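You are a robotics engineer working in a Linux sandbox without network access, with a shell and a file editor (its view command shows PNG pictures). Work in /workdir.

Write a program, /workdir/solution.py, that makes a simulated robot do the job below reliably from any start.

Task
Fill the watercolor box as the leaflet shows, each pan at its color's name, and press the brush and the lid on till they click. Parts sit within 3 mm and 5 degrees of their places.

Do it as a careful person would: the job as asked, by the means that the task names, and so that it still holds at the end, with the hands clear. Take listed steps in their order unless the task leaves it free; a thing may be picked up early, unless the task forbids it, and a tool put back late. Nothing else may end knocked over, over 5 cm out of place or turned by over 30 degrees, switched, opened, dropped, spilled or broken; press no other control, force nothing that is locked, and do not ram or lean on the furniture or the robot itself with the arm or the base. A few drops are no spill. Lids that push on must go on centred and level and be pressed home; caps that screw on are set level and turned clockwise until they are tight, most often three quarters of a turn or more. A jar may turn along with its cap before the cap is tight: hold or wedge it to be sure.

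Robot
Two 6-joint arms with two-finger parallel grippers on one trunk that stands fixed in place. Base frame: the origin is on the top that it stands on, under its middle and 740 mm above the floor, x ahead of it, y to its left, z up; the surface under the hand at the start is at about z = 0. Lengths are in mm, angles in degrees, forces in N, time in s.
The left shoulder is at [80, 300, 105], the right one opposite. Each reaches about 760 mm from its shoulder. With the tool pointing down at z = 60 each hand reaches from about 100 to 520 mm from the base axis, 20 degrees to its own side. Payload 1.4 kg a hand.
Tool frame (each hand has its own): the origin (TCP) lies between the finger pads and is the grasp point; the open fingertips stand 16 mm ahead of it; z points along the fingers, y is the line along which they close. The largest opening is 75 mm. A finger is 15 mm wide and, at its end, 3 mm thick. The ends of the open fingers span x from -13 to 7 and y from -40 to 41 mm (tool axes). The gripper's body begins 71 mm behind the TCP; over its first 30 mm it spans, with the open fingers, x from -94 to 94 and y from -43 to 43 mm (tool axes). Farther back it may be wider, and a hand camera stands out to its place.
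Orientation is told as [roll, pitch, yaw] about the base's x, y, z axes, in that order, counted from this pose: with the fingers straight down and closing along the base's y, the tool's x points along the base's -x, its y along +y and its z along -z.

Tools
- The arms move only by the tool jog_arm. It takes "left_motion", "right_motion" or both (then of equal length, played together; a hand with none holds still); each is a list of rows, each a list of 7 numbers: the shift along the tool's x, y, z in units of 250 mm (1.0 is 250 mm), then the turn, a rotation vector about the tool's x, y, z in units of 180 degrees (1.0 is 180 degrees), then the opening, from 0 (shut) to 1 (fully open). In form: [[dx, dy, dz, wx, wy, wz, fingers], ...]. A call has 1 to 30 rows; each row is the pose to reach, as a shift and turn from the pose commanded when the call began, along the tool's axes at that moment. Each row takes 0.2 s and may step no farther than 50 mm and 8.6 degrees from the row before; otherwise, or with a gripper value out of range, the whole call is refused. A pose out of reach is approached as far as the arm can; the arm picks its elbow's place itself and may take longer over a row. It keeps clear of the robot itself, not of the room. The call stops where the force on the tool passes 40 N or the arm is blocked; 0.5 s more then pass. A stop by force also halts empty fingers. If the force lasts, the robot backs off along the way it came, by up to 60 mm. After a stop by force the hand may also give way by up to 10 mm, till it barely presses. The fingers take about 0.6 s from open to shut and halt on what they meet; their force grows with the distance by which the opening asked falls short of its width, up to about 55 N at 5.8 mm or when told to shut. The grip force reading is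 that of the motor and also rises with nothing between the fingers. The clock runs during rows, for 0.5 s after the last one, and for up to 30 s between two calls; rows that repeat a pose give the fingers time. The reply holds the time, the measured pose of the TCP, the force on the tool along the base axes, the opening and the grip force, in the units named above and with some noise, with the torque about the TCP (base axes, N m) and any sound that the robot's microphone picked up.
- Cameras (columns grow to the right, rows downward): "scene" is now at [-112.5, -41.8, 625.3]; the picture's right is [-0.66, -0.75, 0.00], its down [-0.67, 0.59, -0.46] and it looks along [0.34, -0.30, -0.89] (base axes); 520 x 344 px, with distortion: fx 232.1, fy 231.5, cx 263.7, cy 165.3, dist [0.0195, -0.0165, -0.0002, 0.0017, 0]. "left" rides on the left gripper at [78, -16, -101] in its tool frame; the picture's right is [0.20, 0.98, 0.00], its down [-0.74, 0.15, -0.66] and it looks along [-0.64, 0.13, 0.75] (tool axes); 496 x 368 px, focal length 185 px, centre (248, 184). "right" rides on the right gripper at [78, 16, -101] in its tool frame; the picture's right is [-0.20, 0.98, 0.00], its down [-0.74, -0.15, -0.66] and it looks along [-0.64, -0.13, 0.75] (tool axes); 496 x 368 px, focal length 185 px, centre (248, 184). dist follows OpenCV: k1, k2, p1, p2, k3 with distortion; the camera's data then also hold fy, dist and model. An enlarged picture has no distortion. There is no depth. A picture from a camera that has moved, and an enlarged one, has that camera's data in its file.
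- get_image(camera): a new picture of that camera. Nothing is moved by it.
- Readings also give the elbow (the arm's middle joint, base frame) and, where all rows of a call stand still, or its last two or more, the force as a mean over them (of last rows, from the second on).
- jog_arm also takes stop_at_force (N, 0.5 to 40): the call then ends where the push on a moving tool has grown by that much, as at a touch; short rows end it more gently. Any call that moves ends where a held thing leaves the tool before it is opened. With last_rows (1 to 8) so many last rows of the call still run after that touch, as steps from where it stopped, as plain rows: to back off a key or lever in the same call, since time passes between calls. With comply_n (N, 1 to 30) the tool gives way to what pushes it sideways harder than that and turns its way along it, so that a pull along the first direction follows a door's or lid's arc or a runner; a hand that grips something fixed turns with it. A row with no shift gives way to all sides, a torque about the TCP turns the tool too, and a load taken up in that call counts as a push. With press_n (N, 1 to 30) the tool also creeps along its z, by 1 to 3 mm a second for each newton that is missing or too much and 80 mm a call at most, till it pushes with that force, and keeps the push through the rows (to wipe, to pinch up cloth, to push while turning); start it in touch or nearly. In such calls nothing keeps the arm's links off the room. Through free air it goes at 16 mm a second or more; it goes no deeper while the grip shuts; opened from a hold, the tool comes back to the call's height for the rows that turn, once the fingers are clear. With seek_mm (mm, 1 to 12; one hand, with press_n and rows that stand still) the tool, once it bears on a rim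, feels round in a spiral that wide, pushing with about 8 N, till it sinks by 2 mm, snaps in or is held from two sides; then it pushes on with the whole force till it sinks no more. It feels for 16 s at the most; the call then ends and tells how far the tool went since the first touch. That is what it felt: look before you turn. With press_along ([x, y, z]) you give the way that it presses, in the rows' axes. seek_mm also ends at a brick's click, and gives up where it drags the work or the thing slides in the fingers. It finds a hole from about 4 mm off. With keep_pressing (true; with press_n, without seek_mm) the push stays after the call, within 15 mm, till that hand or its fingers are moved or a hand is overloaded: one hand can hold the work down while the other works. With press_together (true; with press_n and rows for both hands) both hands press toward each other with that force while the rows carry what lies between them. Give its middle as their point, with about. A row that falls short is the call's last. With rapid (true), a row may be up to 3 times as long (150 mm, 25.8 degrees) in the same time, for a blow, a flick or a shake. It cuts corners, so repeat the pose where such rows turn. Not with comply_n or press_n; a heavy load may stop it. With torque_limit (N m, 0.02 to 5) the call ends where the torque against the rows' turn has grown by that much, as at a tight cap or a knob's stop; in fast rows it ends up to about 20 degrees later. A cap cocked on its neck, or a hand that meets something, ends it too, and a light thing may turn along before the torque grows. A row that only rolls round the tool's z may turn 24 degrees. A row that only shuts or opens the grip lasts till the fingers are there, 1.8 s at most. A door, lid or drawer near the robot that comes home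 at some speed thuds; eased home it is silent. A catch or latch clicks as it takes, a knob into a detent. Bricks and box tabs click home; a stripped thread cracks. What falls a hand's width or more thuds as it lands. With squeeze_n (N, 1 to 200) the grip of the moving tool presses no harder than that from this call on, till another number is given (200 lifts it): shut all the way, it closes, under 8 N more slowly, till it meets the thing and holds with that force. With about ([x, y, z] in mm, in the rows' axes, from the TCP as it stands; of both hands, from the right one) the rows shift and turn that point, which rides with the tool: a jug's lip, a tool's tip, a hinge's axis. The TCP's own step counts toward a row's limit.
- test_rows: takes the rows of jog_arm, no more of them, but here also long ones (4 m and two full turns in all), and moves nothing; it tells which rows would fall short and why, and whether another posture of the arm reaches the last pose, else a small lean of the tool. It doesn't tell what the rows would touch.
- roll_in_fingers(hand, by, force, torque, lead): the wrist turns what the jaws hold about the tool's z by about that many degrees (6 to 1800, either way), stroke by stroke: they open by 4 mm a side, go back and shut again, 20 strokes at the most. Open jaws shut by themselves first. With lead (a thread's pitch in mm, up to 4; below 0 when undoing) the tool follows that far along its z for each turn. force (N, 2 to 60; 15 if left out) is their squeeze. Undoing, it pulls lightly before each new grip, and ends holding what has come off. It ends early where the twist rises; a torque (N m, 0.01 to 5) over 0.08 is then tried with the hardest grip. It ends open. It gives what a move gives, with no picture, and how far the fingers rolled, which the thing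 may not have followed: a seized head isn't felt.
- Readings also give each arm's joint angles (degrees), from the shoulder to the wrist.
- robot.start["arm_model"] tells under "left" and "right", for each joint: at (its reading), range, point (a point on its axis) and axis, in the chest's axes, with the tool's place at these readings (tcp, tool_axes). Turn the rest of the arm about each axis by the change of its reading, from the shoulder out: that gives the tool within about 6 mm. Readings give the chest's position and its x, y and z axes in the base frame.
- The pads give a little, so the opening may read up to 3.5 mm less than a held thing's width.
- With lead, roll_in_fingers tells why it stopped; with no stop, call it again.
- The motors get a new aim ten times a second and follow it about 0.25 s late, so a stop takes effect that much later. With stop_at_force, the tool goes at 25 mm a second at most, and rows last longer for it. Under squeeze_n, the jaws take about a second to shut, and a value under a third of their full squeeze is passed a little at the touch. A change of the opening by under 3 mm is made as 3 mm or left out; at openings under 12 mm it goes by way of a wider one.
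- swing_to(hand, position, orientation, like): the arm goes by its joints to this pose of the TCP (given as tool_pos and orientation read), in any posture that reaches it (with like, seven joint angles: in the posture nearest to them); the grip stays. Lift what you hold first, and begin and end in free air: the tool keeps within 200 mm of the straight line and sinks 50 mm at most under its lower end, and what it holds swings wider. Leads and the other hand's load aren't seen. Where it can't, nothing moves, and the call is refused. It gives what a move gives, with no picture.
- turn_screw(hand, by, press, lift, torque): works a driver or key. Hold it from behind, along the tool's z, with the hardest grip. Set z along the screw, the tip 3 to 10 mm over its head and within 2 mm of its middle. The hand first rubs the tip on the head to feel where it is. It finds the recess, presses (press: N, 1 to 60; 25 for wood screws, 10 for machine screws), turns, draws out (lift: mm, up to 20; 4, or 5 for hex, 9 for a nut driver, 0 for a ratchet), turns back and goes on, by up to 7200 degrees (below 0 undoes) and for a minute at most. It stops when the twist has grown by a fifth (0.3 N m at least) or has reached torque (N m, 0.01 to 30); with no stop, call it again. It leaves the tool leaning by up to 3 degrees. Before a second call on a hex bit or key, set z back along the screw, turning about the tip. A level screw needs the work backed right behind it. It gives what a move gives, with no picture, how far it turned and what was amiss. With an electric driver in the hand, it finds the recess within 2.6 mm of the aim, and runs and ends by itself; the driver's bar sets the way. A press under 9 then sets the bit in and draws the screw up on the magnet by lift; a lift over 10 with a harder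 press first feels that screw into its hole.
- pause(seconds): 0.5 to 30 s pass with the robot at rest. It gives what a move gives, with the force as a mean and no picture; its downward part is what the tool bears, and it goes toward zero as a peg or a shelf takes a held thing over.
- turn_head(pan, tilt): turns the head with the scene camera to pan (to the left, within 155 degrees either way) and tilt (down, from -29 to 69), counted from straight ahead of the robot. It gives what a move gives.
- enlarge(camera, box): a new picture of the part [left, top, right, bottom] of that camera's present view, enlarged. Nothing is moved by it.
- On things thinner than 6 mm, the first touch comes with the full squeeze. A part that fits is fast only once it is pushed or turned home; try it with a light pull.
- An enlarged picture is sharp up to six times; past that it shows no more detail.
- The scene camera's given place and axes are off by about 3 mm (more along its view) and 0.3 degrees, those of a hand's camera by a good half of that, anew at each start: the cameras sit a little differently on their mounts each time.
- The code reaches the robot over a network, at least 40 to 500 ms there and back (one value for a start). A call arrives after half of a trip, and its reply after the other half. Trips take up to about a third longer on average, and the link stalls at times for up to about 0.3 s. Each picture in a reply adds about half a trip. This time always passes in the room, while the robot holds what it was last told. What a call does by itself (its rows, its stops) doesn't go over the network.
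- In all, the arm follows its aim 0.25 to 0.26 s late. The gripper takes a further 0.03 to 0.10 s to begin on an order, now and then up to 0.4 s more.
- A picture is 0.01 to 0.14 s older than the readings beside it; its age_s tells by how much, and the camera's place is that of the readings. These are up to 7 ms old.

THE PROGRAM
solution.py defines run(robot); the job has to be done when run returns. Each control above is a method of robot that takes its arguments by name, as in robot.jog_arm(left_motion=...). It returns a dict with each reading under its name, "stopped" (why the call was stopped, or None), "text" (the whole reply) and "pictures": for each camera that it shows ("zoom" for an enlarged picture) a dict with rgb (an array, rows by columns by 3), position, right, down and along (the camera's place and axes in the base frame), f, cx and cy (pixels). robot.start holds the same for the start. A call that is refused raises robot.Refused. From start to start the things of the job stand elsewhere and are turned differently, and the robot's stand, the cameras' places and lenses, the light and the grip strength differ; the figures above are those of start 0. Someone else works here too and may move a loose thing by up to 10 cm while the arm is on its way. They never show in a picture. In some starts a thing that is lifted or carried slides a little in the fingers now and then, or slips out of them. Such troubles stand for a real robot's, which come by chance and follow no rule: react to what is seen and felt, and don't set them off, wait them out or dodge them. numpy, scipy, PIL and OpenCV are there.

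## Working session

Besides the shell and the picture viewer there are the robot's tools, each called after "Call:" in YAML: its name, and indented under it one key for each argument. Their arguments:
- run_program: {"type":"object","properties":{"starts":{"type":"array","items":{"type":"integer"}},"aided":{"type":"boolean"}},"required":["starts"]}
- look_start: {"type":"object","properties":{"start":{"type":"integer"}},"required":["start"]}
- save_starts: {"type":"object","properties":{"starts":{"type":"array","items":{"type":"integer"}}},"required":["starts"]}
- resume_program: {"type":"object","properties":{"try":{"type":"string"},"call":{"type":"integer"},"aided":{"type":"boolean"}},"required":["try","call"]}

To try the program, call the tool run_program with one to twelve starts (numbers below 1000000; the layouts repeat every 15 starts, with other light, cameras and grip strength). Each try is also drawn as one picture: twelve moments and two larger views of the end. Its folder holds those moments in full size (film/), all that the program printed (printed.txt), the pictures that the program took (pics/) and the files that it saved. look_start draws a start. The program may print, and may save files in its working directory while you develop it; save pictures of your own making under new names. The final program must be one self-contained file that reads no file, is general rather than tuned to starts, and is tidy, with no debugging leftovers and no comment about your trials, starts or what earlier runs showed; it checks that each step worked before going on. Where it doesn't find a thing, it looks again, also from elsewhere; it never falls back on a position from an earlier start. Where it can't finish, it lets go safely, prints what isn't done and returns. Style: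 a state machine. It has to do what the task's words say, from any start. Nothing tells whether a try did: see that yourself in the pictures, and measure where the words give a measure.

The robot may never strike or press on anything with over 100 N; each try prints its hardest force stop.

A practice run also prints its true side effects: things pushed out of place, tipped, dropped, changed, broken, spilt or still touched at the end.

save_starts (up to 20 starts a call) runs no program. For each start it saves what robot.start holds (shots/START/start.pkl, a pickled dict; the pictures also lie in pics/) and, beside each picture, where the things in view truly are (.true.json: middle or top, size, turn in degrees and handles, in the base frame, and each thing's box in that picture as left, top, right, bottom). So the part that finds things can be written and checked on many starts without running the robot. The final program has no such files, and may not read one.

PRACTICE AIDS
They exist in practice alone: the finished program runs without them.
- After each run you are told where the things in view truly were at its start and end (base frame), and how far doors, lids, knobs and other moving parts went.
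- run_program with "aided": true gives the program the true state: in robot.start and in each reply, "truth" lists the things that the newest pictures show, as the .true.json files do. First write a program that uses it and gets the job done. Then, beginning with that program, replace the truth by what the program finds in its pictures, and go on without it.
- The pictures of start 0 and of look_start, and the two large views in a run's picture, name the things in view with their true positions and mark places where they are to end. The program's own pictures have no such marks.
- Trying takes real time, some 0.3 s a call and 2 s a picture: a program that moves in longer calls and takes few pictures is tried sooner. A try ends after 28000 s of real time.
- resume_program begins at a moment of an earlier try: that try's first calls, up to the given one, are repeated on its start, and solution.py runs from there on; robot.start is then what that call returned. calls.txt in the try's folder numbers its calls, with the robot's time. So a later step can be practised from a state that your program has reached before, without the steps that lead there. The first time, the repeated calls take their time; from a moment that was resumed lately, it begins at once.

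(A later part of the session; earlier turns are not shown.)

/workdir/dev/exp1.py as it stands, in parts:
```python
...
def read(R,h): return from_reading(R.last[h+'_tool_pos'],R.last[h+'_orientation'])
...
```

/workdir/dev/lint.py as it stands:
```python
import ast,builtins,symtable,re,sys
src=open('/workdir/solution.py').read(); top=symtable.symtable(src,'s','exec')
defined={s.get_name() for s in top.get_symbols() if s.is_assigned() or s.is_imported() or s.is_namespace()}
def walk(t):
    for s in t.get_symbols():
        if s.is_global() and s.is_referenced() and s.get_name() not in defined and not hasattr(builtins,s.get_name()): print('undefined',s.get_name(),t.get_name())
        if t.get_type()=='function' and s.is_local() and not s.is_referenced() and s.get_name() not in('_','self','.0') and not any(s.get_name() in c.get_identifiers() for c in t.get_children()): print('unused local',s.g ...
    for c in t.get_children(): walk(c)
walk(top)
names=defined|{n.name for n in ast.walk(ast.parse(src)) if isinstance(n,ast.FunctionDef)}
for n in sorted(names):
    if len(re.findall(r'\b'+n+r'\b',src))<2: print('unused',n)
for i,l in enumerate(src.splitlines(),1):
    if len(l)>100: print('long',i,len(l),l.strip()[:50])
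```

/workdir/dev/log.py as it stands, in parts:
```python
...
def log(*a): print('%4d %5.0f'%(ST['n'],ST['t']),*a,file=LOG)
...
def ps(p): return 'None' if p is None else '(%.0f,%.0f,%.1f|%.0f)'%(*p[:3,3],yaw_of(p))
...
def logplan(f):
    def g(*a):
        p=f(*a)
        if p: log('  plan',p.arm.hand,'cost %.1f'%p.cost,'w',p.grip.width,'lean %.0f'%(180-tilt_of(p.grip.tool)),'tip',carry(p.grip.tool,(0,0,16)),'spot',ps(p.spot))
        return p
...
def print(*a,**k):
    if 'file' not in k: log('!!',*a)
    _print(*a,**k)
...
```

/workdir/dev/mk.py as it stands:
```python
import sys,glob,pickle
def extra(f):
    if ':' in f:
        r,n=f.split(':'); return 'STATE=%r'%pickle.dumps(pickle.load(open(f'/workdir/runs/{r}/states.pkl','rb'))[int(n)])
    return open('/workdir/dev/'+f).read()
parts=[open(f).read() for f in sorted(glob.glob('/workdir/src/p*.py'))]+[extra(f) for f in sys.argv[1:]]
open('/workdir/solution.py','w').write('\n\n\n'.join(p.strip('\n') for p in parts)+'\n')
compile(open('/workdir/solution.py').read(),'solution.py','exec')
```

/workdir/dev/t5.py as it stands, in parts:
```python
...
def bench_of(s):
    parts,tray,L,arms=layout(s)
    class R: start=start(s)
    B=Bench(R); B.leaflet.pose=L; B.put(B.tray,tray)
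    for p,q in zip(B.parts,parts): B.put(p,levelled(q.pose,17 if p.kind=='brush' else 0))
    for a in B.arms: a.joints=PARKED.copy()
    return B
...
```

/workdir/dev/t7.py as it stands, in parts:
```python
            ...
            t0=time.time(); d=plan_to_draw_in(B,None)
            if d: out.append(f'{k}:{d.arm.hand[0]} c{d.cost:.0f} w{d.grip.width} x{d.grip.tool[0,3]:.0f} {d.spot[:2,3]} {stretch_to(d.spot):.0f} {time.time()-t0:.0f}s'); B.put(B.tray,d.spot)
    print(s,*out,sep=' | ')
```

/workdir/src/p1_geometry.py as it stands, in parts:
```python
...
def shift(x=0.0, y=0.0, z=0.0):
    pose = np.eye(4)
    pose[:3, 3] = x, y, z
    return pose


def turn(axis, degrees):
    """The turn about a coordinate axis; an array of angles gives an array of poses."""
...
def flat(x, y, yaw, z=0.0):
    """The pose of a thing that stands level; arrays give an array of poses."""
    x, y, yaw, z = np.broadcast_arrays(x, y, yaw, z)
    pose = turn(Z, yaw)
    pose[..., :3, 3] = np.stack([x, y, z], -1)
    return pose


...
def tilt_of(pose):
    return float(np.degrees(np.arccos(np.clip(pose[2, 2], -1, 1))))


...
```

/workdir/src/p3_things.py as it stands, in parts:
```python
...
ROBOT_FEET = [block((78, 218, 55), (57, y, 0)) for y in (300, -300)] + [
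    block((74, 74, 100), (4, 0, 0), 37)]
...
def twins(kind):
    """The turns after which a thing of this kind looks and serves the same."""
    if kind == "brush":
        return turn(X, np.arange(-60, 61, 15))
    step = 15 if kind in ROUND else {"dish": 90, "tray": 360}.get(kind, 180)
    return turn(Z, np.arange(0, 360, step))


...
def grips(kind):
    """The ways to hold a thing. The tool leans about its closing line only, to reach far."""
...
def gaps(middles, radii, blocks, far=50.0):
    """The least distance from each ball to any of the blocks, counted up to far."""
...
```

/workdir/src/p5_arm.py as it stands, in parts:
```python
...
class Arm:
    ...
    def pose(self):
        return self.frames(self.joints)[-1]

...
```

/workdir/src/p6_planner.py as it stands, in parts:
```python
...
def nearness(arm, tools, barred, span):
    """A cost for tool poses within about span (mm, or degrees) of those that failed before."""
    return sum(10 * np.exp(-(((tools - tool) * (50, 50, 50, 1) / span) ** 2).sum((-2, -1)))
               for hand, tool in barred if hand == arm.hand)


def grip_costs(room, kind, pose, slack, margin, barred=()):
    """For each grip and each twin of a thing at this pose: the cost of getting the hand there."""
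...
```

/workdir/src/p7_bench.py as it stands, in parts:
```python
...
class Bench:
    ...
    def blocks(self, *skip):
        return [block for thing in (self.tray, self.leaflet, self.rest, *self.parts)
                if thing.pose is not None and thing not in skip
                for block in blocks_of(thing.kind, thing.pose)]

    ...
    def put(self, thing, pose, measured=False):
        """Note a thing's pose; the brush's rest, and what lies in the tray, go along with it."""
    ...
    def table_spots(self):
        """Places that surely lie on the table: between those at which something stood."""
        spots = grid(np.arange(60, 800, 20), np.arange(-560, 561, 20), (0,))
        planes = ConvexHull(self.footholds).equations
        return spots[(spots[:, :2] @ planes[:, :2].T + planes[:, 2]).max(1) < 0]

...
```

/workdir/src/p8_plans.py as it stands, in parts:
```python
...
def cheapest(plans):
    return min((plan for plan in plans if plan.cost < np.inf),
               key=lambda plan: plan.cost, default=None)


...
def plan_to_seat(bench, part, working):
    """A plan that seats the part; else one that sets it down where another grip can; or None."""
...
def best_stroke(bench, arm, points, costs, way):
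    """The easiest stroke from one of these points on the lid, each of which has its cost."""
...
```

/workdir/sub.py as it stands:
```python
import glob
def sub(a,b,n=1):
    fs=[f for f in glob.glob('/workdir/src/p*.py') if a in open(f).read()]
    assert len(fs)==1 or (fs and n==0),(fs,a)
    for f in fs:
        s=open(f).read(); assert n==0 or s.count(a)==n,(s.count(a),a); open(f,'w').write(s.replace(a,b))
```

```bash
cd /workdir; cp -r src src_037; cat > /tmp/e.py <<'EOF'
from sub import sub
sub('''    return turn(Z, np.arange(0, 360, step))
''','''    return turn(Z, np.arange(0, 360, step))


def holds(kind):
    """The twins, and for a pan also slight tilts: taken askew, it comes to lie along the pads."""
    tilts = [shift(z=6) @ turn(axis, angle) @ shift(z=-7) for axis in (X, Y) for angle in (7, -7)]
    return np.vstack([twins(kind) @ tilt for tilt in [np.eye(4)] + tilts * (kind == "pan")])
''')
sub('''        "pan": [(0, 0, 36, 7.3, (0, 5, -5)), (0, 90, 24, 7.3, (0, 6, -6))],''','''        "pan": [(0, 0, 36, 7.3, (0, 5.5, -5.5)), (0, 90, 24, 7.3, (0, 6, -6))],''')
sub('''        for offset, lean in itertools.product(offsets, (0, 10, -10, 20, -20, 25, -25, 30, -30, 35)):
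''','''        for offset, lean in itertools.product(offsets, LEANS):
''')
sub('''@dataclass
class Grip:
''','''LEANS = (0, 10, -10, 20, -20, 25, -25, 30, -30, 35, -35)


@dataclass
class Grip:
''')
sub('''own = (own - radii[:8]).min(2) - radii[hand] + 7''','''own = (own - radii[:8]).min(2) - radii[hand] + 3''')
sub('''left[1, reached] = np.minimum(own.min(1), feet.min(1)) + 5''','''left[1, reached] = np.minimum(own.min(1), feet.min(1))''')
sub('''+ np.maximum(16 - body, 0) / 3)''','''+ np.maximum(16 - body, 0) / 1.5)''')
sub('''def grip_costs(room, kind, pose, slack, margin, barred=()):
    """For each grip and each twin of a thing at this pose: the cost of getting the hand there."""
    options = grips(kind)
    tools = pose @ twins(kind) @ np.array([grip.tool for grip in options])[:, None]
''','''def grip_costs(room, kind, pose, slack, margin, barred=(), turns=twins):
    """For each grip and each turn of a thing at this pose: the cost of getting the hand there."""
    options, turns = grips(kind), turns(kind)
    tools = pose @ turns @ np.array([grip.tool for grip in options])[:, None]
''')
sub('''    return costs + nearness(room.arm, tools, barred, 25)''','''    return costs + nearness(room.arm, tools, barred, 25) + 2.5 * (turns[:, 2, 3] != 0)''')
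sub('''    options, turns = grips(kind), twins(kind)
    costs = taking.min(1)''','''    options, turns = grips(kind), holds(kind)
    costs = taking.min(1)''')
sub('''    taking = {arm: grip_costs(room, kind, part.pose, 12, 1, part.barred) + 3 * (arm is not working)
              for arm, room in rooms.items()}''','''    taking = {arm: grip_costs(room, kind, part.pose, 12, 1, part.barred, holds)
              + 3 * (arm is not working) for arm, room in rooms.items()}''')
sub('''            stroke = cheapest(best_stroke(bench, arm, points, costs, whole * min(1.1, most / length))
                              for arm in bench.arms)''','''            way = whole * min(1.1, most / length)
            stroke = cheapest(best_stroke(bench, arm, points, costs, way) for arm in bench.arms)''')
EOF
python3 /tmp/e.py 2>&1 || PYTHONPATH=. python3 /tmp/e.py; cd dev; cat > t9.py <<'EOF'
from t5 import *
for s in range(15):
    B=bench_of(s); out=[]; t0=time.time()
    if s==5: B.put(next(p for p in B.parts if p.name=='purple'),flat(109,385,10))
    B.overviews=[]
    import types
    B.bare_spots=lambda r:B.table_spots()[gaps(B.table_spots()+(0,0,2),r,B.blocks()+ROBOT_FEET)>0]
    for p in B.parts:
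        pl=plan_to_seat(B,p,None)
        out.append(p.name[:3]+(':X' if pl is None else f':{pl.arm.hand[0]}{pl.cost:.0f}/{180-tilt_of(pl.grip.tool):.0f}'+('T' if pl.twin[2,3] else '')+('S' if pl.spot is not None else '')))
        if s==5 and p.name=='purple': print(pl.grip,pl.twin)
        p.done=True; p.pose=B.tray.pose@p.seat
    print(s,*out,f'{time.time()-t0:.0f}s')
EOF
python3 t9.py
```

```text
0 ora:r4/0 pin:r5/10 yel:r4/0 red:r4/0 pur:r4/0 tea:r4/0 bro:r4/0 blu:r4/0 gre:r4/0 bla:r4/0 via:r7/20 dis:r6/20 cup:r3/0 bru:r4/0 lid:r4/0 11s
1 ora:l9/25 pin:l11/20 yel:l4/0 red:l10/0S pur:l19/20S tea:l5/0 bro:l11/20 blu:l4/0 gre:l6/10 bla:l17/10S via:l18/25 dis:l32/35 cup:l28/35 bru:l6/10 lid:X 19s
2 ora:r17/25 pin:r11/20 yel:r22/30 red:r14/20 pur:r12/0S tea:r10/20 bro:r6/10 blu:r16/30 gre:r7/10 bla:r5/10 via:r7/20 dis:l8/0S cup:r8/30 bru:l30/30 lid:X 26s
3 ora:r4/0 pin:r4/0 yel:r5/10 red:r8/20 pur:r4/0 tea:r4/0 bro:r5/10 blu:r5/10 gre:r4/0 bla:r4/0 via:r4/0 dis:r8/25 cup:r3/0 bru:r4/0 lid:r4/0 8s
4 ora:r7/10 pin:r13/10 yel:r6/10 red:r14/0S pur:r18/25 tea:r6/10 bro:r9/10 blu:r10/0T gre:r7/10 bla:r13/20 via:r23/30 dis:r29/35 cup:X bru:r13/20 lid:X 12s
Grip(tool=array([[-0.98,  0.  , -0.17,  8.28],
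       [ 0.  ,  1.  ,  0.  ,  0.  ],
       [ 0.17,  0.  , -0.98, 24.01],
       [ 0.  ,  0.  ,  0.  ,  1.  ]]), width=36, cost=1.8194444444444438, crosswise=False) [[ 1.    0.    0.    0.  ]
 [ 0.    0.99  0.12 -0.85]
 [ 0.   -0.12  0.99 -0.95]
 [ 0.    0.    0.    1.  ]]
5 ora:l4/0 pin:l4/0 yel:l5/0 red:l4/0 pur:l15/10T tea:l5/0 bro:l10/20 blu:l5/10 gre:l4/0 bla:l4/0 via:l4/0 dis:l4/0 cup:l3/0 bru:l4/0 lid:r4/10 8s
6 ora:r5/0 pin:r9/10T yel:r4/0 red:r5/0 pur:r7/10 tea:r7/10 bro:r10/20 blu:r11/10 gre:r9/0 bla:r16/20T via:r8/10 dis:r23/30 cup:r12/25 bru:r10/20 lid:X 10s
7 ora:r14/20 pin:r9/10 yel:r18/30 red:r12/20 pur:r10/20 tea:r23/30 bro:r16/25 blu:X gre:r20/20 bla:r13/10 via:r5/0 dis:r12/30 cup:r7/30 bru:r17/10 lid:X 24s
8 ora:r5/10 pin:r7/20 yel:r4/0 red:r5/10 pur:r4/0 tea:r4/0 bro:r4/0 blu:r5/0 gre:r4/0 bla:r4/0 via:r4/0 dis:r6/20 cup:r5/20 bru:r4/0 lid:r4/10 9s
9 ora:r4/0 pin:r5/0 yel:r5/10 red:r7/20 pur:r4/0 tea:r4/0 bro:r8/10 blu:r5/10 gre:r4/0 bla:r5/0 via:r4/0 dis:r6/10 cup:r3/0 bru:r4/0 lid:r4/10 12s
10 ora:r20/25T pin:r16/35 yel:X red:r12/20 pur:r11/0S tea:r11/20 bro:r6/10 blu:l11/10 gre:r7/10 bla:r5/10 via:r6/20 dis:r8/25 cup:r3/0 bru:X lid:X 17s
11 ora:r6/10 pin:r4/0 yel:r4/0 red:r10/10T pur:r4/0 tea:r4/0 bro:r5/10 blu:r4/0 gre:r4/0 bla:r8/0T via:r4/0 dis:r5/10 cup:r3/0 bru:r4/0 lid:r4/10 8s
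12 ora:r4/0 pin:r9/0T yel:r5/10 red:r7/10 pur:r4/0 tea:r4/0 bro:r4/0 blu:r5/10 gre:r4/0 bla:r4/0 via:r4/0 dis:l8/0S cup:r3/0 bru:r4/0 lid:r3/0 13s
13 ora:r4/0 pin:r7/10 yel:r5/10 red:r8/0T pur:r5/0 tea:r4/0 bro:r4/0 blu:r5/10 gre:r4/0 bla:r4/0 via:r13/30S dis:r6/20 cup:r3/0 bru:r4/0 lid:r6/20 12s
14 ora:r4/0 pin:r5/10 yel:r4/0 red:r5/10 pur:r4/0 tea:r4/0 bro:r4/0 blu:r4/0 gre:r4/0 bla:r4/0 via:r4/0 dis:r5/10 cup:r3/0 bru:r4/0 lid:r4/0 11s
```

```bash
cd /workdir; PYTHONPATH=. python3 - <<'EOF'
from sub import sub
sub("+ 2.5 * (turns[:, 2, 3] != 0)","+ 6 * (turns[:, 2, 3] != 0)")
s=open('dev/log.py').read()
s=s.replace("'spot',ps(p.spot))","'spot',ps(p.spot),'ASKEW'*bool(p.twin[2,3]))")
open('dev/log.py','w').write(s)
EOF
cd dev; python3 mk.py; python3 lint.py | grep -v "unused local"; python3 mk.py log.py
```

```text
unused __getattr__
```

Call:
run_program:
  starts: [33,38,24,43,29,35,32,37]
  aided: true

```text
start 33: the program ran to its end; ended at 613 s after 436 calls; force stops 0; side effects: none; picture: runs/037_start33/film.png
truly, at the start (base frame, mm): watercolor tray middle [239.0, -251.0, 14.0], turned -84.0 degrees; yellow paint pan middle [277.0, 25.0, 7.0], turned -158.0 degrees; orange paint pan middle [199.0, -62.0, 7.0], turned 176.0 degrees; red paint pan middle [385.0, 115.0, 7.0], turned 82.0 degrees; pink paint pan middle [109.0, 100.0, 7.0], turned -164.0 degrees; purple paint pan middle [171.0, 134.0, 7.0], turned -14.0 degrees; blue paint pan middle [435.0, -63.0, 7.0], turned -100.0 degrees; teal paint pan middle [336.0, -9.0, 7.0], turned -88.0 degrees; green paint pan middle [267.0, -58.0, 7.0], turned -100.0 degrees; brown paint pan middle [38.0, -114.0, 7.0], turned 83.0 degrees; black paint pan middle [420.0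, 2.0, 7.0], turned 151.0 degrees; amber vial middle [92.0, -52.0, 15.0], turned -75.0 degrees; steel water cup middle [414.0, -133.0, 14.0], turned 164.0 degrees; square mixing dish middle [483.0, 35.0, 9.0], turned 108.0 degrees; travel brush middle [404.0, -401.0, 17.0], turned -84.0 degrees; clear lid middle [253.0, -592.0, 30.0], turned 90.0 degrees
truly, at the end (base frame, mm): watercolor tray middle [239.0, -251.0, 14.0], turned -84.0 degrees; yellow paint pan middle [259.0, -146.0, 15.0], turned -84.0 degrees; orange paint pan middle [262.0, -175.0, 15.0], turned 96.0 degrees; red paint pan middle [265.0, -204.0, 15.0], turned 96.0 degrees; pink paint pan middle [268.0, -233.0, 15.0], turned 96.0 degrees; purple paint pan middle [271.0, -262.0, 15.0], turned -83.0 degrees; blue paint pan middle [196.0, -153.0, 15.0], turned -84.0 degrees; teal paint pan middle [200.0, -182.0, 15.0], turned -84.0 degrees; green paint pan middle [203.0, -210.0, 15.0], turned -84.0 degrees; brown paint pan middle [206.0, -239.0, 15.0], turned 96.0 degrees; black paint pan middle [209.0, -268.0, 15.0], turned -84.0 degrees; amber vial middle [280.0, -300.0, 23.0], turned 7.0 degrees; steel water cup middle [281.0, -346.0, 22.0], turned 141.0 degrees; square mixing dish middle [220.0, -349.0, 17.0], turned 7.0 degrees; travel brush middle [234.0, -215.0, 22.0], turned -84.0 degrees; clear lid middle [253.0, -592.0, 30.0], turned 90.0 degrees
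brush: it does not click into its clips
Not done: brush, lid
real 991 sim 613

start 38: the program ran to its end; ended at 481 s after 397 calls; force stops 0; side effects: none; picture: runs/037_start38/film.png
truly, at the start (base frame, mm): watercolor tray middle [284.0, -302.0, 14.0], turned -91.0 degrees; yellow paint pan middle [282.0, -38.0, 7.0], turned -173.0 degrees; orange paint pan middle [116.0, -61.0, 7.0], turned -113.0 degrees; red paint pan middle [384.0, 5.0, 7.0], turned 74.0 degrees; pink paint pan middle [342.0, 120.0, 7.0], turned 10.0 degrees; purple paint pan middle [227.0, 53.0, 7.0], turned -161.0 degrees; blue paint pan middle [444.0, -85.0, 7.0], turned -96.0 degrees; teal paint pan middle [374.0, -101.0, 7.0], turned -77.0 degrees; green paint pan middle [279.0, -131.0, 7.0], turned -105.0 degrees; brown paint pan middle [112.0, -154.0, 7.0], turned 110.0 degrees; black paint pan middle [400.0, -162.0, 7.0], turned -107.0 degrees; amber vial middle [326.0, -489.0, 15.0], turned 83.0 degrees; steel water cup middle [458.0, 15.0, 14.0], turned -119.0 degrees; square mixing dish middle [133.0, -243.0, 9.0], turned -96.0 degrees; travel brush middle [444.0, -300.0, 17.0], turned -91.0 degrees; clear lid middle [286.0, -628.0, 30.0], turned -6.0 degrees
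truly, at the end (base frame, mm): watercolor tray middle [284.0, -302.0, 14.0], turned -91.0 degrees; yellow paint pan middle [316.0, -201.0, 15.0], turned 89.0 degrees; orange paint pan middle [316.0, -229.0, 15.0], turned -90.0 degrees; red paint pan middle [316.0, -259.0, 15.0], turned -91.0 degrees; pink paint pan middle [316.0, -288.0, 15.0], turned -91.0 degrees; purple paint pan middle [315.0, -317.0, 15.0], turned 89.0 degrees; blue paint pan middle [255.0, -200.0, 15.0], turned -91.0 degrees; teal paint pan middle [254.0, -229.0, 15.0], turned -91.0 degrees; green paint pan middle [253.0, -258.0, 15.0], turned 89.0 degrees; brown paint pan middle [253.0, -287.0, 15.0], turned 90.0 degrees; black paint pan middle [254.0, -316.0, 15.0], turned 89.0 degrees; amber vial middle [319.0, -356.0, 23.0], turned -173.0 degrees; steel water cup middle [314.0, -401.0, 22.0], turned -165.0 degrees; square mixing dish middle [253.0, -398.0, 17.0], turned 179.0 degrees; travel brush middle [285.0, -266.0, 23.0], turned -91.0 degrees; clear lid middle [284.0, -302.0, 38.0], turned -91.0 degrees
The box is filled and closed.
real 750 sim 481

start 24: the program ran to its end; ended at 455 s after 428 calls; force stops 0; side effects: none; picture: runs/037_start24/film.png
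truly, at the start (base frame, mm): watercolor tray middle [210.0, -241.0, 14.0], turned -88.0 degrees; yellow paint pan middle [244.0, 15.0, 7.0], turned -124.0 degrees; orange paint pan middle [169.0, 24.0, 7.0], turned -56.0 degrees; red paint pan middle [435.0, 24.0, 7.0], turned -122.0 degrees; pink paint pan middle [249.0, 74.0, 7.0], turned -44.0 degrees; purple paint pan middle [145.0, 89.0, 7.0], turned -150.0 degrees; blue paint pan middle [283.0, -70.0, 7.0], turned -2.0 degrees; teal paint pan middle [351.0, -123.0, 7.0], turned 132.0 degrees; green paint pan middle [215.0, -53.0, 7.0], turned 173.0 degrees; brown paint pan middle [79.0, -165.0, 7.0], turned -25.0 degrees; black paint pan middle [332.0, -41.0, 7.0], turned -67.0 degrees; amber vial middle [353.0, -325.0, 15.0], turned 171.0 degrees; steel water cup middle [43.0, -94.0, 14.0], turned 170.0 degrees; square mixing dish middle [251.0, 169.0, 9.0], turned -1.0 degrees; travel brush middle [398.0, -221.0, 17.0], turned -87.0 degrees; clear lid middle [309.0, -590.0, 30.0], turned 179.0 degrees
truly, at the end (base frame, mm): watercolor tray middle [210.0, -241.0, 14.0], turned -88.0 degrees; yellow paint pan middle [238.0, -138.0, 15.0], turned -88.0 degrees; orange paint pan middle [238.0, -168.0, 15.0], turned -88.0 degrees; red paint pan middle [240.0, -196.0, 15.0], turned -88.0 degrees; pink paint pan middle [241.0, -225.0, 15.0], turned -88.0 degrees; purple paint pan middle [241.0, -255.0, 15.0], turned 92.0 degrees; blue paint pan middle [176.0, -141.0, 15.0], turned 92.0 degrees; teal paint pan middle [177.0, -169.0, 15.0], turned 92.0 degrees; green paint pan middle [177.0, -198.0, 15.0], turned -88.0 degrees; brown paint pan middle [178.0, -227.0, 15.0], turned -88.0 degrees; black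 paint pan middle [179.0, -256.0, 15.0], turned 92.0 degrees; amber vial middle [246.0, -293.0, 23.0], turned 158.0 degrees; steel water cup middle [244.0, -340.0, 22.0], turned 157.0 degrees; square mixing dish middle [183.0, -338.0, 17.0], turned -178.0 degrees; travel brush middle [209.0, -205.0, 23.0], turned -88.0 degrees; clear lid middle [210.0, -241.0, 38.0], turned -88.0 degrees
dish: it is not where it was
The box is filled and closed.
real 760 sim 455

start 43: the program ran to its end; ended at 546 s after 506 calls; force stops 0; side effects: none; picture: runs/037_start43/film.png
truly, at the start (base frame, mm): watercolor tray middle [223.0, -343.0, 14.0], turned 99.0 degrees; yellow paint pan middle [285.0, -143.0, 7.0], turned -101.0 degrees; orange paint pan middle [123.0, 8.0, 7.0], turned 72.0 degrees; red paint pan middle [380.0, 98.0, 7.0], turned -22.0 degrees; pink paint pan middle [389.0, 33.0, 7.0], turned 15.0 degrees; purple paint pan middle [270.0, 25.0, 7.0], turned 6.0 degrees; blue paint pan middle [362.0, -78.0, 7.0], turned -109.0 degrees; teal paint pan middle [405.0, -212.0, 7.0], turned 32.0 degrees; green paint pan middle [293.0, -72.0, 7.0], turned 80.0 degrees; brown paint pan middle [218.0, -71.0, 7.0], turned -53.0 degrees; black paint pan middle [435.0, -128.0, 7.0], turned 59.0 degrees; amber vial middle [571.0, -21.0, 15.0], turned 174.0 degrees; steel water cup middle [141.0, -82.0, 14.0], turned -33.0 degrees; square mixing dish middle [514.0, -54.0, 9.0], turned 27.0 degrees; travel brush middle [384.0, -419.0, 17.0], turned -118.0 degrees; clear lid middle [331.0, -677.0, 30.0], turned 178.0 degrees
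truly, at the end (base frame, mm): watercolor tray middle [223.0, -342.0, 14.0], turned 99.0 degrees; yellow paint pan middle [207.0, -448.0, 15.0], turned 99.0 degrees; orange paint pan middle [203.0, -419.0, 15.0], turned 99.0 degrees; red paint pan middle [198.0, -391.0, 15.0], turned 99.0 degrees; pink paint pan middle [194.0, -362.0, 15.0], turned -81.0 degrees; purple paint pan middle [189.0, -333.0, 15.0], turned -81.0 degrees; blue paint pan middle [269.0, -438.0, 15.0], turned 99.0 degrees; teal paint pan middle [264.0, -410.0, 15.0], turned 99.0 degrees; green paint pan middle [260.0, -381.0, 15.0], turned -81.0 degrees; brown paint pan middle [256.0, -352.0, 15.0], turned -81.0 degrees; black paint pan middle [251.0, -324.0, 15.0], turned 99.0 degrees; amber vial middle [180.0, -295.0, 23.0], turned 108.0 degrees; steel water cup middle [177.0, -250.0, 22.0], turned -21.0 degrees; square mixing dish middle [237.0, -244.0, 17.0], turned -81.0 degrees; travel brush middle [228.0, -378.0, 23.0], turned 99.0 degrees; clear lid middle [223.0, -342.0, 38.0], turned 99.0 degrees
red: it does not go into its pocket
cup: it is not where it was
The box is filled and closed.
real 900 sim 546

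start 29: the program ran to its end; ended at 651 s after 410 calls; force stops 0; side effects: none; picture: runs/037_start29/film.png
truly, at the start (base frame, mm): watercolor tray middle [276.0, -325.0, 14.0], turned -97.0 degrees; yellow paint pan middle [244.0, -25.0, 7.0], turned 89.0 degrees; orange paint pan middle [147.0, -43.0, 7.0], turned 152.0 degrees; red paint pan middle [409.0, 19.0, 7.0], turned 0.0 degrees; pink paint pan middle [357.0, 34.0, 7.0], turned -94.0 degrees; purple paint pan middle [226.0, 53.0, 7.0], turned 133.0 degrees; blue paint pan middle [405.0, -215.0, 7.0], turned 176.0 degrees; teal paint pan middle [306.0, -49.0, 7.0], turned -87.0 degrees; green paint pan middle [297.0, -141.0, 7.0], turned -97.0 degrees; brown paint pan middle [214.0, -144.0, 7.0], turned -172.0 degrees; black paint pan middle [437.0, -122.0, 7.0], turned -104.0 degrees; amber vial middle [440.0, -441.0, 15.0], turned 124.0 degrees; steel water cup middle [128.0, -163.0, 14.0], turned -53.0 degrees; square mixing dish middle [441.0, -52.0, 9.0], turned 68.0 degrees; travel brush middle [406.0, -336.0, 17.0], turned -81.0 degrees; clear lid middle [301.0, -596.0, 30.0], turned -169.0 degrees
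truly, at the end (base frame, mm): watercolor tray middle [276.0, -325.0, 14.0], turned -97.0 degrees; yellow paint pan middle [319.0, -228.0, 15.0], turned -97.0 degrees; orange paint pan middle [315.0, -257.0, 15.0], turned 83.0 degrees; red paint pan middle [313.0, -285.0, 15.0], turned -97.0 degrees; pink paint pan middle [309.0, -314.0, 15.0], turned -97.0 degrees; purple paint pan middle [305.0, -343.0, 15.0], turned -98.0 degrees; blue paint pan middle [258.0, -220.0, 15.0], turned 83.0 degrees; teal paint pan middle [254.0, -249.0, 15.0], turned -97.0 degrees; green paint pan middle [250.0, -277.0, 15.0], turned -97.0 degrees; brown paint pan middle [247.0, -307.0, 15.0], turned 83.0 degrees; black paint pan middle [243.0, -335.0, 15.0], turned 83.0 degrees; amber vial middle [304.0, -382.0, 23.0], turned 43.0 degrees; steel water cup middle [293.0, -428.0, 22.0], turned -15.0 degrees; square mixing dish middle [234.0, -416.0, 17.0], turned -7.0 degrees; travel brush middle [280.0, -290.0, 23.0], turned -97.0 degrees; clear lid middle [276.0, -325.0, 38.0], turned 82.0 degrees
The box is filled and closed.
real 916 sim 651

start 35: the program ran to its end; ended at 764 s after 553 calls; force stops 2, the hardest at 41 N; side effects: none; picture: runs/037_start35/film.png
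truly, at the start (base frame, mm): watercolor tray middle [211.0, 64.0, 14.0], turned -158.0 degrees; yellow paint pan middle [339.0, 223.0, 7.0], turned -7.0 degrees; orange paint pan middle [218.0, 371.0, 7.0], turned 156.0 degrees; red paint pan middle [308.0, 387.0, 7.0], turned 105.0 degrees; pink paint pan middle [261.0, 457.0, 7.0], turned 29.0 degrees; blue paint pan middle [316.0, 323.0, 7.0], turned -86.0 degrees; teal paint pan middle [423.0, 301.0, 7.0], turned 67.0 degrees; green paint pan middle [270.0, 261.0, 7.0], turned -51.0 degrees; brown paint pan middle [127.0, 225.0, 7.0], turned -71.0 degrees; black paint pan middle [413.0, 368.0, 7.0], turned -86.0 degrees; amber vial middle [468.0, 375.0, 15.0], turned 102.0 degrees; steel water cup middle [377.0, 487.0, 14.0], turned 119.0 degrees; square mixing dish middle [437.0, 168.0, 9.0], turned -157.0 degrees; travel brush middle [449.0, 35.0, 17.0], turned -92.0 degrees; clear lid middle [255.0, -251.0, 30.0], turned 86.0 degrees; wine can middle [510.0, -475.0, 48.0], turned 90.0 degrees
truly, at the end (base frame, mm): watercolor tray middle [212.0, 62.0, 14.0], turned -157.0 degrees; yellow paint pan middle [318.0, 74.0, 15.0], turned -157.0 degrees; orange paint pan middle [291.0, 62.0, 15.0], turned 23.0 degrees; red paint pan middle [265.0, 51.0, 15.0], turned 24.0 degrees; pink paint pan middle [238.0, 39.0, 15.0], turned -157.0 degrees; purple paint pan middle [212.0, 28.0, 15.0], turned 23.0 degrees; blue paint pan middle [293.0, 131.0, 15.0], turned 23.0 degrees; teal paint pan middle [267.0, 119.0, 15.0], turned 23.0 degrees; green paint pan middle [240.0, 108.0, 15.0], turned 23.0 degrees; brown paint pan middle [214.0, 96.0, 15.0], turned -156.0 degrees; black paint pan middle [187.0,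 85.0, 15.0], turned 23.0 degrees; amber vial middle [177.0, 8.0, 23.0], turned 34.0 degrees; steel water cup middle [134.0, -6.0, 22.0], turned -158.0 degrees; square mixing dish middle [112.0, 51.0, 17.0], turned -157.0 degrees; travel brush middle [164.0, 264.0, 5.0], turned -154.0 degrees; clear lid middle [255.0, -251.0, 30.0], turned 86.0 degrees
purple: the fingers did not get down beside it
purple: the fingers did not get down beside it
brush: it does not click into its clips
Not done: brush, lid
real 1207 sim 764

start 32: the program ran to its end; ended at 571 s after 502 calls; force stops 0; side effects: none; picture: runs/037_start32/film.png
truly, at the start (base frame, mm): watercolor tray middle [485.0, -132.0, 14.0], turned -109.0 degrees; yellow paint pan middle [235.0, -24.0, 7.0], turned -7.0 degrees; orange paint pan middle [328.0, -46.0, 7.0], turned 171.0 degrees; red paint pan middle [123.0, -8.0, 7.0], turned -13.0 degrees; pink paint pan middle [208.0, 88.0, 7.0], turned 2.0 degrees; purple paint pan middle [89.0, -90.0, 7.0], turned -86.0 degrees; blue paint pan middle [436.0, 77.0, 7.0], turned -9.0 degrees; teal paint pan middle [338.0, 113.0, 7.0], turned -14.0 degrees; green paint pan middle [338.0, 41.0, 7.0], turned -179.0 degrees; brown paint pan middle [282.0, -152.0, 7.0], turned -16.0 degrees; black paint pan middle [183.0, -22.0, 7.0], turned -10.0 degrees; amber vial middle [199.0, 209.0, 15.0], turned -163.0 degrees; steel water cup middle [435.0, 134.0, 14.0], turned 83.0 degrees; square mixing dish middle [250.0, 278.0, 9.0], turned 98.0 degrees; travel brush middle [566.0, 114.0, 17.0], turned 23.0 degrees; clear lid middle [796.0, -121.0, 30.0], turned 50.0 degrees
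truly, at the end (base frame, mm): watercolor tray middle [239.0, -7.0, 14.0], turned -113.0 degrees; yellow paint pan middle [307.0, 74.0, 15.0], turned 67.0 degrees; orange paint pan middle [296.0, 47.0, 15.0], turned 67.0 degrees; red paint pan middle [285.0, 21.0, 15.0], turned 67.0 degrees; pink paint pan middle [274.0, -6.0, 15.0], turned -113.0 degrees; purple paint pan middle [262.0, -33.0, 15.0], turned -113.0 degrees; blue paint pan middle [250.0, 98.0, 15.0], turned 67.0 degrees; teal paint pan middle [239.0, 72.0, 15.0], turned -113.0 degrees; green paint pan middle [227.0, 45.0, 15.0], turned -113.0 degrees; brown paint pan middle [216.0, 18.0, 15.0], turned -113.0 degrees; black paint pan middle [205.0, -8.0, 15.0], turned 67.0 degrees; amber vial middle [250.0, -70.0, 23.0], turned 130.0 degrees; steel water cup middle [229.0, -111.0, 22.0], turned 31.0 degrees; square mixing dish middle [174.0, -84.0, 17.0], turned -23.0 degrees; travel brush middle [253.0, 26.0, 23.0], turned -113.0 degrees; clear lid middle [239.0, -7.0, 38.0], turned 67.0 degrees
The box is filled and closed.
real 961 sim 571

start 37: the program ran to its end; ended at 686 s after 583 calls; force stops 0; side effects: none; picture: runs/037_start37/film.png
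truly, at the start (base frame, mm): watercolor tray middle [523.0, -121.0, 14.0], turned 143.0 degrees; yellow paint pan middle [376.0, 64.0, 7.0], turned 63.0 degrees; orange paint pan middle [234.0, -151.0, 7.0], turned -157.0 degrees; red paint pan middle [167.0, 48.0, 7.0], turned -19.0 degrees; pink paint pan middle [103.0, -20.0, 7.0], turned -11.0 degrees; purple paint pan middle [179.0, -262.0, 7.0], turned -75.0 degrees; blue paint pan middle [347.0, 121.0, 7.0], turned 167.0 degrees; teal paint pan middle [219.0, 57.0, 7.0], turned -28.0 degrees; green paint pan middle [313.0, 46.0, 7.0], turned -6.0 degrees; brown paint pan middle [341.0, -29.0, 7.0], turned 95.0 degrees; black paint pan middle [208.0, -20.0, 7.0], turned -34.0 degrees; amber vial middle [273.0, -14.0, 15.0], turned -178.0 degrees; steel water cup middle [464.0, 87.0, 14.0], turned 91.0 degrees; square mixing dish middle [267.0, 239.0, 9.0], turned -10.0 degrees; travel brush middle [576.0, 102.0, 17.0], turned -30.0 degrees; clear lid middle [776.0, 21.0, 30.0], turned 86.0 degrees
truly, at the end (base frame, mm): watercolor tray middle [225.0, -19.0, 14.0], turned 148.0 degrees; yellow paint pan middle [294.0, -100.0, 15.0], turned -32.0 degrees; orange paint pan middle [270.0, -84.0, 15.0], turned 148.0 degrees; red paint pan middle [245.0, -69.0, 15.0], turned 148.0 degrees; pink paint pan middle [221.0, -53.0, 15.0], turned -33.0 degrees; purple paint pan middle [197.0, -37.0, 15.0], turned -32.0 degrees; blue paint pan middle [327.0, -48.0, 15.0], turned 148.0 degrees; teal paint pan middle [303.0, -32.0, 15.0], turned -32.0 degrees; green paint pan middle [278.0, -16.0, 15.0], turned -32.0 degrees; brown paint pan middle [254.0, -1.0, 15.0], turned 147.0 degrees; black paint pan middle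 [230.0, 14.0, 15.0], turned -32.0 degrees; amber vial middle [162.0, -20.0, 23.0], turned -134.0 degrees; steel water cup middle [125.0, 8.0, 22.0], turned 67.0 degrees; square mixing dish middle [160.0, 58.0, 17.0], turned -32.0 degrees; travel brush middle [255.0, -38.0, 23.0], turned 148.0 degrees; clear lid middle [225.0, -19.0, 38.0], turned 147.0 degrees
orange: it is not where it was
cup: the tray does not show
cup: the tray does not show
cup: the tray does not show
The box is filled and closed.
real 1200 sim 686
```

```bash
cd /workdir/runs; awk '/PREPARE brush/{f=1} f' 037_start33/log.txt | cut -c1-170 | head -70; echo ------; awk '/PREPARE brush/{f=1} f' 037_start35/log.txt | cut -c1-170 | head -80
```

```text
 360   494 PREPARE brush right
 360   494   plan right cost 1.2 w 10 lean 0 tip [ 0.  0. -5.] spot None 
 360   494 REACH brush right
 361   499   go right True [  -9.   16.   99.   63.    1. -106.]
 362   499   see True 0.91/1.00/8 (407,-400,17.0|-84) (405,-398,17.1|-84) true [404.0, -401.0, 17.0] yaw -84.0 tilt 0 z [12.0, 22.0]
 362   499 GRASP brush right
 366   505   load True 0.89/0.60/1 [-0.2  0.2  1.8  0.  -1.6  0.1] w 8.6
 367   507 CARRY brush right
 368   510   go right True [ 37. -13. 128.  63.  -0. -60.]
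 369   510   tray 0.76/0.78/1 [-0.4 -0.3 -0.2  0.2  0.4 -0.1]
 370   510   load True 0.83/0.60/1 [-0.1  0.1  1.9 -0.  -1.9  0.1] w 8.6
 370   510   offset [-0.5  0.9 39.5 -0.1 -1.   0.1] F [2.7, 0.4, 1.4] [-0.1  0.8 41. ]
 371   513 CLIP brush right
 373   514   tray 0.76/0.74/1 [-0.3 -0.3  0.1  0.4  0.2 -0.2]
 374   514   load True 0.82/0.60/1 [-0.1  0.2  2.1  0.  -2.1  0.1] w 8.6
 374   514   offset [-0.5  0.  14.4 -0.3  0.2 -0.1] F [-0.2, 0.1, 1.5] [-0.2 -0.2 15. ]
 376   516   tray 0.77/0.74/1 [ 0.  -0.1 -0.1  0.5  0.1 -0.3]
 376   516   offset [-0.1 -0.3 13.5 -0.1  0.3 -0.1] F [1.0, 1.4, 1.6] [ 0.7 -1.3 15. ]
 378   518   tray 0.73/0.72/1 [-0.1 -0.1  0.1  0.5  0.  -0.1]
 379   518   load True 0.82/0.60/1 [-0.1  0.3  2.   0.  -1.8  0. ] w 8.6
 379   518   offset [-0.7 -0.   2.4 -0.1  0.6 -0. ] F [0.4, 0.3, 1.9] [-0.2 -0.2  4. ]
 385   533   tray 0.78/0.74/1 [-0.5 -0.2  0.3  0.4  0.1 -0. ]
 386   533   load True 0.89/0.60/1 [-0.1  0.2  2.2 -0.  -2.5  0.2] w 8.6
 386   533   offset [-1.7 -0.7 13.9 -0.5 -0.5 -0. ] F [-0.1, -0.4, -1.4] [-1.3 -1.1 15. ]
 388   535   tray 0.77/0.74/1 [ 0.2 -0.2  0.   0.4  0.2 -0.2]
 388   535   offset [-0.3 -0.5 14.2 -0.2 -0.2  0.1] F [-1.6, 0.9, -1.1] [ 0.7 -1.3 15. ]
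 390   537   tray 0.78/0.73/1 [ 0.4 -0.   0.   0.5  0.1 -0.3]
 390   537   offset [-0.  -0.4 14.   0.2 -0.1  0.1] F [1.7, 1.3, 0.5] [ 0.7 -1.3 15. ]
 392   539   tray 0.76/0.73/1 [ 0.5 -0.   0.   0.5  0.1 -0.3]
 392   539   offset [-0.2 -0.1 13.8  0.2 -0.   0.1] F [-1.5, -0.9, -0.7] [ 0.8 -0.3 15. ]
 394   541   tray 0.73/0.71/1 [-0.2 -0.4  0.1  0.5  0.2 -0.1]
 395   541   load True 0.89/0.60/1 [-0.2  0.2  2.1 -0.  -2.4  0.2] w 8.6
 395   541   offset [ 0.6  0.4  3.2 -0.2  0.3 -0.1] F [0.3, 1.3, 1.3] [ 1.8 -0.4  4. ]
 401   556   tray 0.77/0.74/1 [ 0.  -0.3 -0.3  0.4  0.2 -0.2]
 402   556   load True 0.88/0.60/1 [-0.2  0.2  2.2 -0.  -2.6  0.2] w 8.6
 402   556   offset [-0.  -1.9 15.3 -0.5  0.3 -0.1] F [-2.3, -0.4, -2.3] [ 0.6 -2.3 16. ]
 404   558   tray 0.76/0.74/1 [ 0.1 -0.2  0.3  0.5  0.  -0.2]
 404   558   offset [ 0.5 -0.3 13.3 -0.3  0.1 -0.1] F [1.8, 1.3, 0.2] [ 1.7 -1.4 14. ]
 406   560   tray 0.73/0.75/1 [ 0.4 -0.   0.3  0.5  0.  -0.2]
 406   560   offset [ 0.5 -0.2 13.7 -0.4  0.1 -0.1] F [0.1, 0.1, -1.6] [ 1.8 -0.4 15. ]
 408   562   tray 0.78/0.73/1 [-0.3 -0.3  0.1  0.5  0.1 -0. ]
 408   562   offset [ 1.   0.5 15.   0.3  0.  -0. ] F [-2.1, -1.4, -1.4] [ 1.8 -0.4 16. ]
 410   564   tray 0.72/0.71/1 [ 0.5 -0.3  0.6  0.5  0.  -0.3]
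 411   564   load True 0.93/0.60/1 [-0.3  0.2  2.2 -0.  -2.5  0.2] w 8.6
 411   564   offset [ 0.5  0.7  1.9  0.2  0.2 -0. ] F [0.4, 0.4, 1.1] [1.9 0.6 3. ]
 417   579   tray 0.77/0.74/1 [-0.1 -0.4  0.4  0.5  0.1 -0.2]
 418   579   load True 0.90/0.60/1 [-0.3  0.2  2.2 -0.  -2.7  0.2] w 8.6
 418   579   offset [-0.7 -0.5 13.7 -0.3  0.  -0.2] F [1.8, 2.1, 0.8] [ 0.7 -1.3 15. ]
 420   581   tray 0.77/0.74/1 [ 0.1 -0.4  0.1  0.4  0.2 -0.1]
 420   581   offset [-1.2  0.4 14.7 -0.2  0.  -0.3] F [-1.7, -0.5, -1.4] [-0.2 -0.2 16. ]
 422   583   tray 0.77/0.74/1 [-0.  -0.  -0.   0.5  0.1 -0.1]
 422   583   offset [-0.3 -0.6 13.4  0.1  0.1 -0.1] F [-1.9, -2.1, -1.6] [ 0.7 -1.3 15. ]
 424   584   tray 0.78/0.74/1 [-0.3 -0.6  0.1  0.5  0.1 -0. ]
 424   584   offset [-0.8  0.4 14.2  0.1  0.1 -0.1] F [-1.0, -1.4, -0.7] [-0.2 -0.2 15. ]
 426   587   tray 0.72/0.72/1 [-0.4 -0.4  0.4  0.5 -0.   0. ]
 427   587   load True 0.87/0.60/1 [-0.3  0.2  2.2 -0.  -2.7  0.2] w 8.6
 427   587   offset [-1.7 -0.4  2.5 -0.2 -0.   0.2] F [-1.5, -1.6, 0.9] [-0.3 -1.2  4. ]
 431   600 !! brush: it does not click into its clips
 431   600 RECOVER brush right
 431   600 REROUTE brush right
 432   602 FINISH brush right
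 433   606    STOP stopped in row 13 (right hand): the force on the tool changed by as much as was asked; the commanded pose now 
 436   613   go right True [ -2. -40.  90.  84.  -2.  -2.]
 436   613 !! Not done: brush, lid
------
 472   641 PREPARE brush left
 472   641   plan left cost 1.5 w 10 lean 0 tip [ 0.  0. -5.] spot None 
 472   641 REACH brush left
 473   649   go left True [-43.  38.  69.  58.  -9.  48.]
 474   649   see True 0.93/0.91/8 (454,33,17.0|-92) (452,35,17.1|-92) true [449.0, 35.0, 17.0] yaw -92.0 tilt 0 z [12.0, 22.0]
 474   649 GRASP brush left
 478   654   load True 0.97/0.54/1 [1.  0.1 3.4 0.  0.8 0.1] w 8.7
 479   656 CARRY brush left
 480   659   go left True [-60.   1. 114.  61.   2.  95.]
 481   659   tray 0.86/0.85/1 [-0.4  0.6 -0.1  0.1  0.   0.7]
 482   659   load True 0.94/0.52/1 [0.9 0.2 3.7 0.  0.8 0.2] w 8.7
 482   659   offset [-1.9 -1.3 43.4  0.1 -0.2 -0.1] F [1.9, -3.6, 0.4] [-1.5 -1.4 44. ]
 483   662 CLIP brush left
 485   663   tray 0.86/0.80/1 [-1.4 -0.1  0.1  0.3 -0.   0.9]
 486   663   load True 0.90/0.52/1 [0.8 0.2 3.6 0.  0.8 0.3] w 8.7
 486   663   offset [-0.4  0.1 13.6 -0.2 -0.1 -0. ] F [0.0, -0.6, 0.9] [-0.2 -0.9 14. ]
 488   665   tray 0.88/0.82/1 [0.  0.3 0.3 0.3 0.1 0.7]
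 488   665   offset [-0.7 -0.6 13.3 -0.2  0.2  0.1] F [1.0, -1.6, -0.6] [-0.2 -0.9 14. ]
 490   667   tray 0.86/0.83/1 [-0.2  0.4 -0.   0.4 -0.   0.7]
 490   667   offset [-0.4  0.  14.   0.1  0.1  0.1] F [1.4, -2.5, 0.2] [-0.2 -0.9 15. ]
 492   668   tray 0.86/0.83/1 [-0.2  0.5  0.   0.4 -0.   0.7]
 492   668   offset [-0.3 -0.  14.   0.1  0.1  0.1] F [0.7, -1.0, -0.1] [-0.2 -0.9 15. ]
 494   670   tray 0.82/0.75/1 [-1.1  0.1  0.1  0.5  0.   0.9]
 495   670   load True 0.90/0.52/1 [0.8 0.2 3.7 0.  0.8 0.3] w 8.7
 495   670   offset [ 0.2  0.8  2.8 -0.4 -0.1 -0.4] F [-3.2, 2.3, -0.5] [0.2 0.  4. ]
 498   682    STOP stopped in row 11 (left hand): the force on the tool passed its limit at 41 N (the readings are from after the
 501   684   tray 0.86/0.81/1 [-0.9  0.2  0.3  0.3  0.   0.8]
 502   684   load True 0.93/0.53/1 [0.8 0.2 3.7 0.  0.8 0.3] w 8.7
 502   684   offset [-0.1 -4.9 13.7 -0.6 -0.4  0. ] F [-0.4, 1.2, -1.5] [ 0.  -5.4 14. ]
 504   686   tray 0.87/0.82/1 [-0.3  0.4 -0.1  0.3  0.   0.7]
 504   686   offset [-1.  -0.6 15.3 -0.3  0.   0.5] F [-1.0, 3.0, -0.9] [-1.2 -0.5 16. ]
 506   688   tray 0.86/0.83/1 [-0.2  0.5  0.1  0.3  0.   0.7]
 506   688   offset [-0.4 -0.5 13.8 -0.  -0.2  0.1] F [1.9, -1.3, 0.0] [-0.2 -0.9 14. ]
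 508   690   tray 0.86/0.82/1 [-0.3  0.5 -0.1  0.3  0.   0.6]
 508   690   offset [ 0.1  0.1 13.7  0.1  0.2 -0. ] F [0.7, -0.8, 0.7] [ 0.2  0.  14. ]
 510   692   tray 0.83/0.75/1 [-0.2  0.1  0.   0.4  0.1  0.7]
 511   692   load True 0.83/0.52/1 [0.8 0.1 3.6 0.  1.1 0.2] w 8.7
 511   692   offset [ 0.2 -0.   1.6  0.1  0.4 -0.1] F [1.2, 0.0, 1.9] [0.2 0.  2. ]
 517   706   tray 0.86/0.82/1 [-0.2  0.4  0.3  0.3  0.   0.6]
 518   706   load True 1.00/0.52/1 [0.9 0.2 3.6 0.  0.8 0.2] w 8.7
 518   706   offset [ 1.2 -4.3 12.9 -0.5 -0.8 -0.1] F [2.9, -3.1, -0.2] [ 1.4 -4.8 14. ]
 520   708   tray 0.88/0.80/1 [-0.4  0.3 -0.1  0.3  0.   0.7]
 520   708   offset [ 0.7 -0.7 15.1 -0.3  0.1  0.2] F [-1.1, 2.4, -0.6] [ 0.7 -1.3 16. ]
 522   710   tray 0.86/0.81/1 [-0.5  0.4 -0.1  0.3  0.   0.7]
 522   710   offset [ 0.6 -0.1 13.9  0.2  0.2 -0.2] F [-1.8, 3.1, -1.2] [ 1.1 -0.4 15. ]
 524   712   tray 0.87/0.81/1 [-0.2  0.3  0.1  0.3  0.   0.7]
 524   712   offset [ 0.5  0.1 15.  -0.1  0.3  0.2] F [0.0, 1.0, -0.8] [ 1.1 -0.4 16. ]
 526   714   tray 0.81/0.76/1 [-0.5  0.1  0.1  0.5  0.   0.7]
 527   714   load True 0.82/0.52/1 [0.9 0.2 3.7 0.  0.8 0.3] w 8.7
 527   714   offset [ 1.1  0.1  1.6 -0.2 -0.  -0. ] F [0.7, -0.3, -0.7] [ 1.1 -0.4  2. ]
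 533   729   tray 0.86/0.82/1 [-1.4  0.3  0.   0.3  0.   0.8]
 534   729   load True 0.95/0.53/1 [0.8 0.2 3.4 0.  0.9 0.3] w 8.7
 534   729   offset [-0.2 -4.5 13.6 -0.5 -0.4 -0.2] F [-0.9, 3.9, -1.3] [ 0.  -5.4 15. ]
 536   731   tray 0.85/0.82/1 [-0.5  0.3 -0.   0.3  0.   0.7]
 536   731   offset [-1.7 -0.9 14.6 -0.2 -0.1 -0.2] F [-1.5, 2.9, 0.8] [-1.5 -1.4 15. ]
 538   732   tray 0.86/0.83/1 [-0.4  0.4  0.1  0.3  0.   0.7]
 538   732   offset [-1.6  0.2 14.  -0.   0.3  0.2] F [-0.6, 2.3, -1.1] [-1.2 -0.5 15. ]
 540   734   tray 0.87/0.81/1 [-0.6  0.2 -0.   0.4 -0.   0.8]
 540   734   offset [-1.1 -0.  13.6  0.2  0.2  0.2] F [1.3, -1.9, 0.8] [-1.2 -0.5 14. ]
 542   736   tray 0.82/0.78/1 [-0.9  0.   0.2  0.5  0.   0.8]
 543   736   load True 0.88/0.52/1 [0.8 0.1 3.6 0.  0.9 0.3] w 8.7
 543   736   offset [-0.3 -0.1  3.  -0.1 -0.2 -0.4] F [0.2, -0.9, 0.3] [-0.2 -0.9  4. ]
 546   748    STOP stopped in row 10 (left hand): the force on the tool passed its limit at 41 N (the readings are from after the
 547   749 !! brush: it does not click into its clips
 547   749 RECOVER brush left
 547   749 REROUTE brush left
 548   751 FINISH brush left
 549   754    STOP stopped in row 11 (left hand): the force on the tool changed by as much as was asked; the commanded pose now l
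 553   764   go left True [  4. -40.  90.  84.   3.   3.]
 553   764 !! Not done: brush, lid
```

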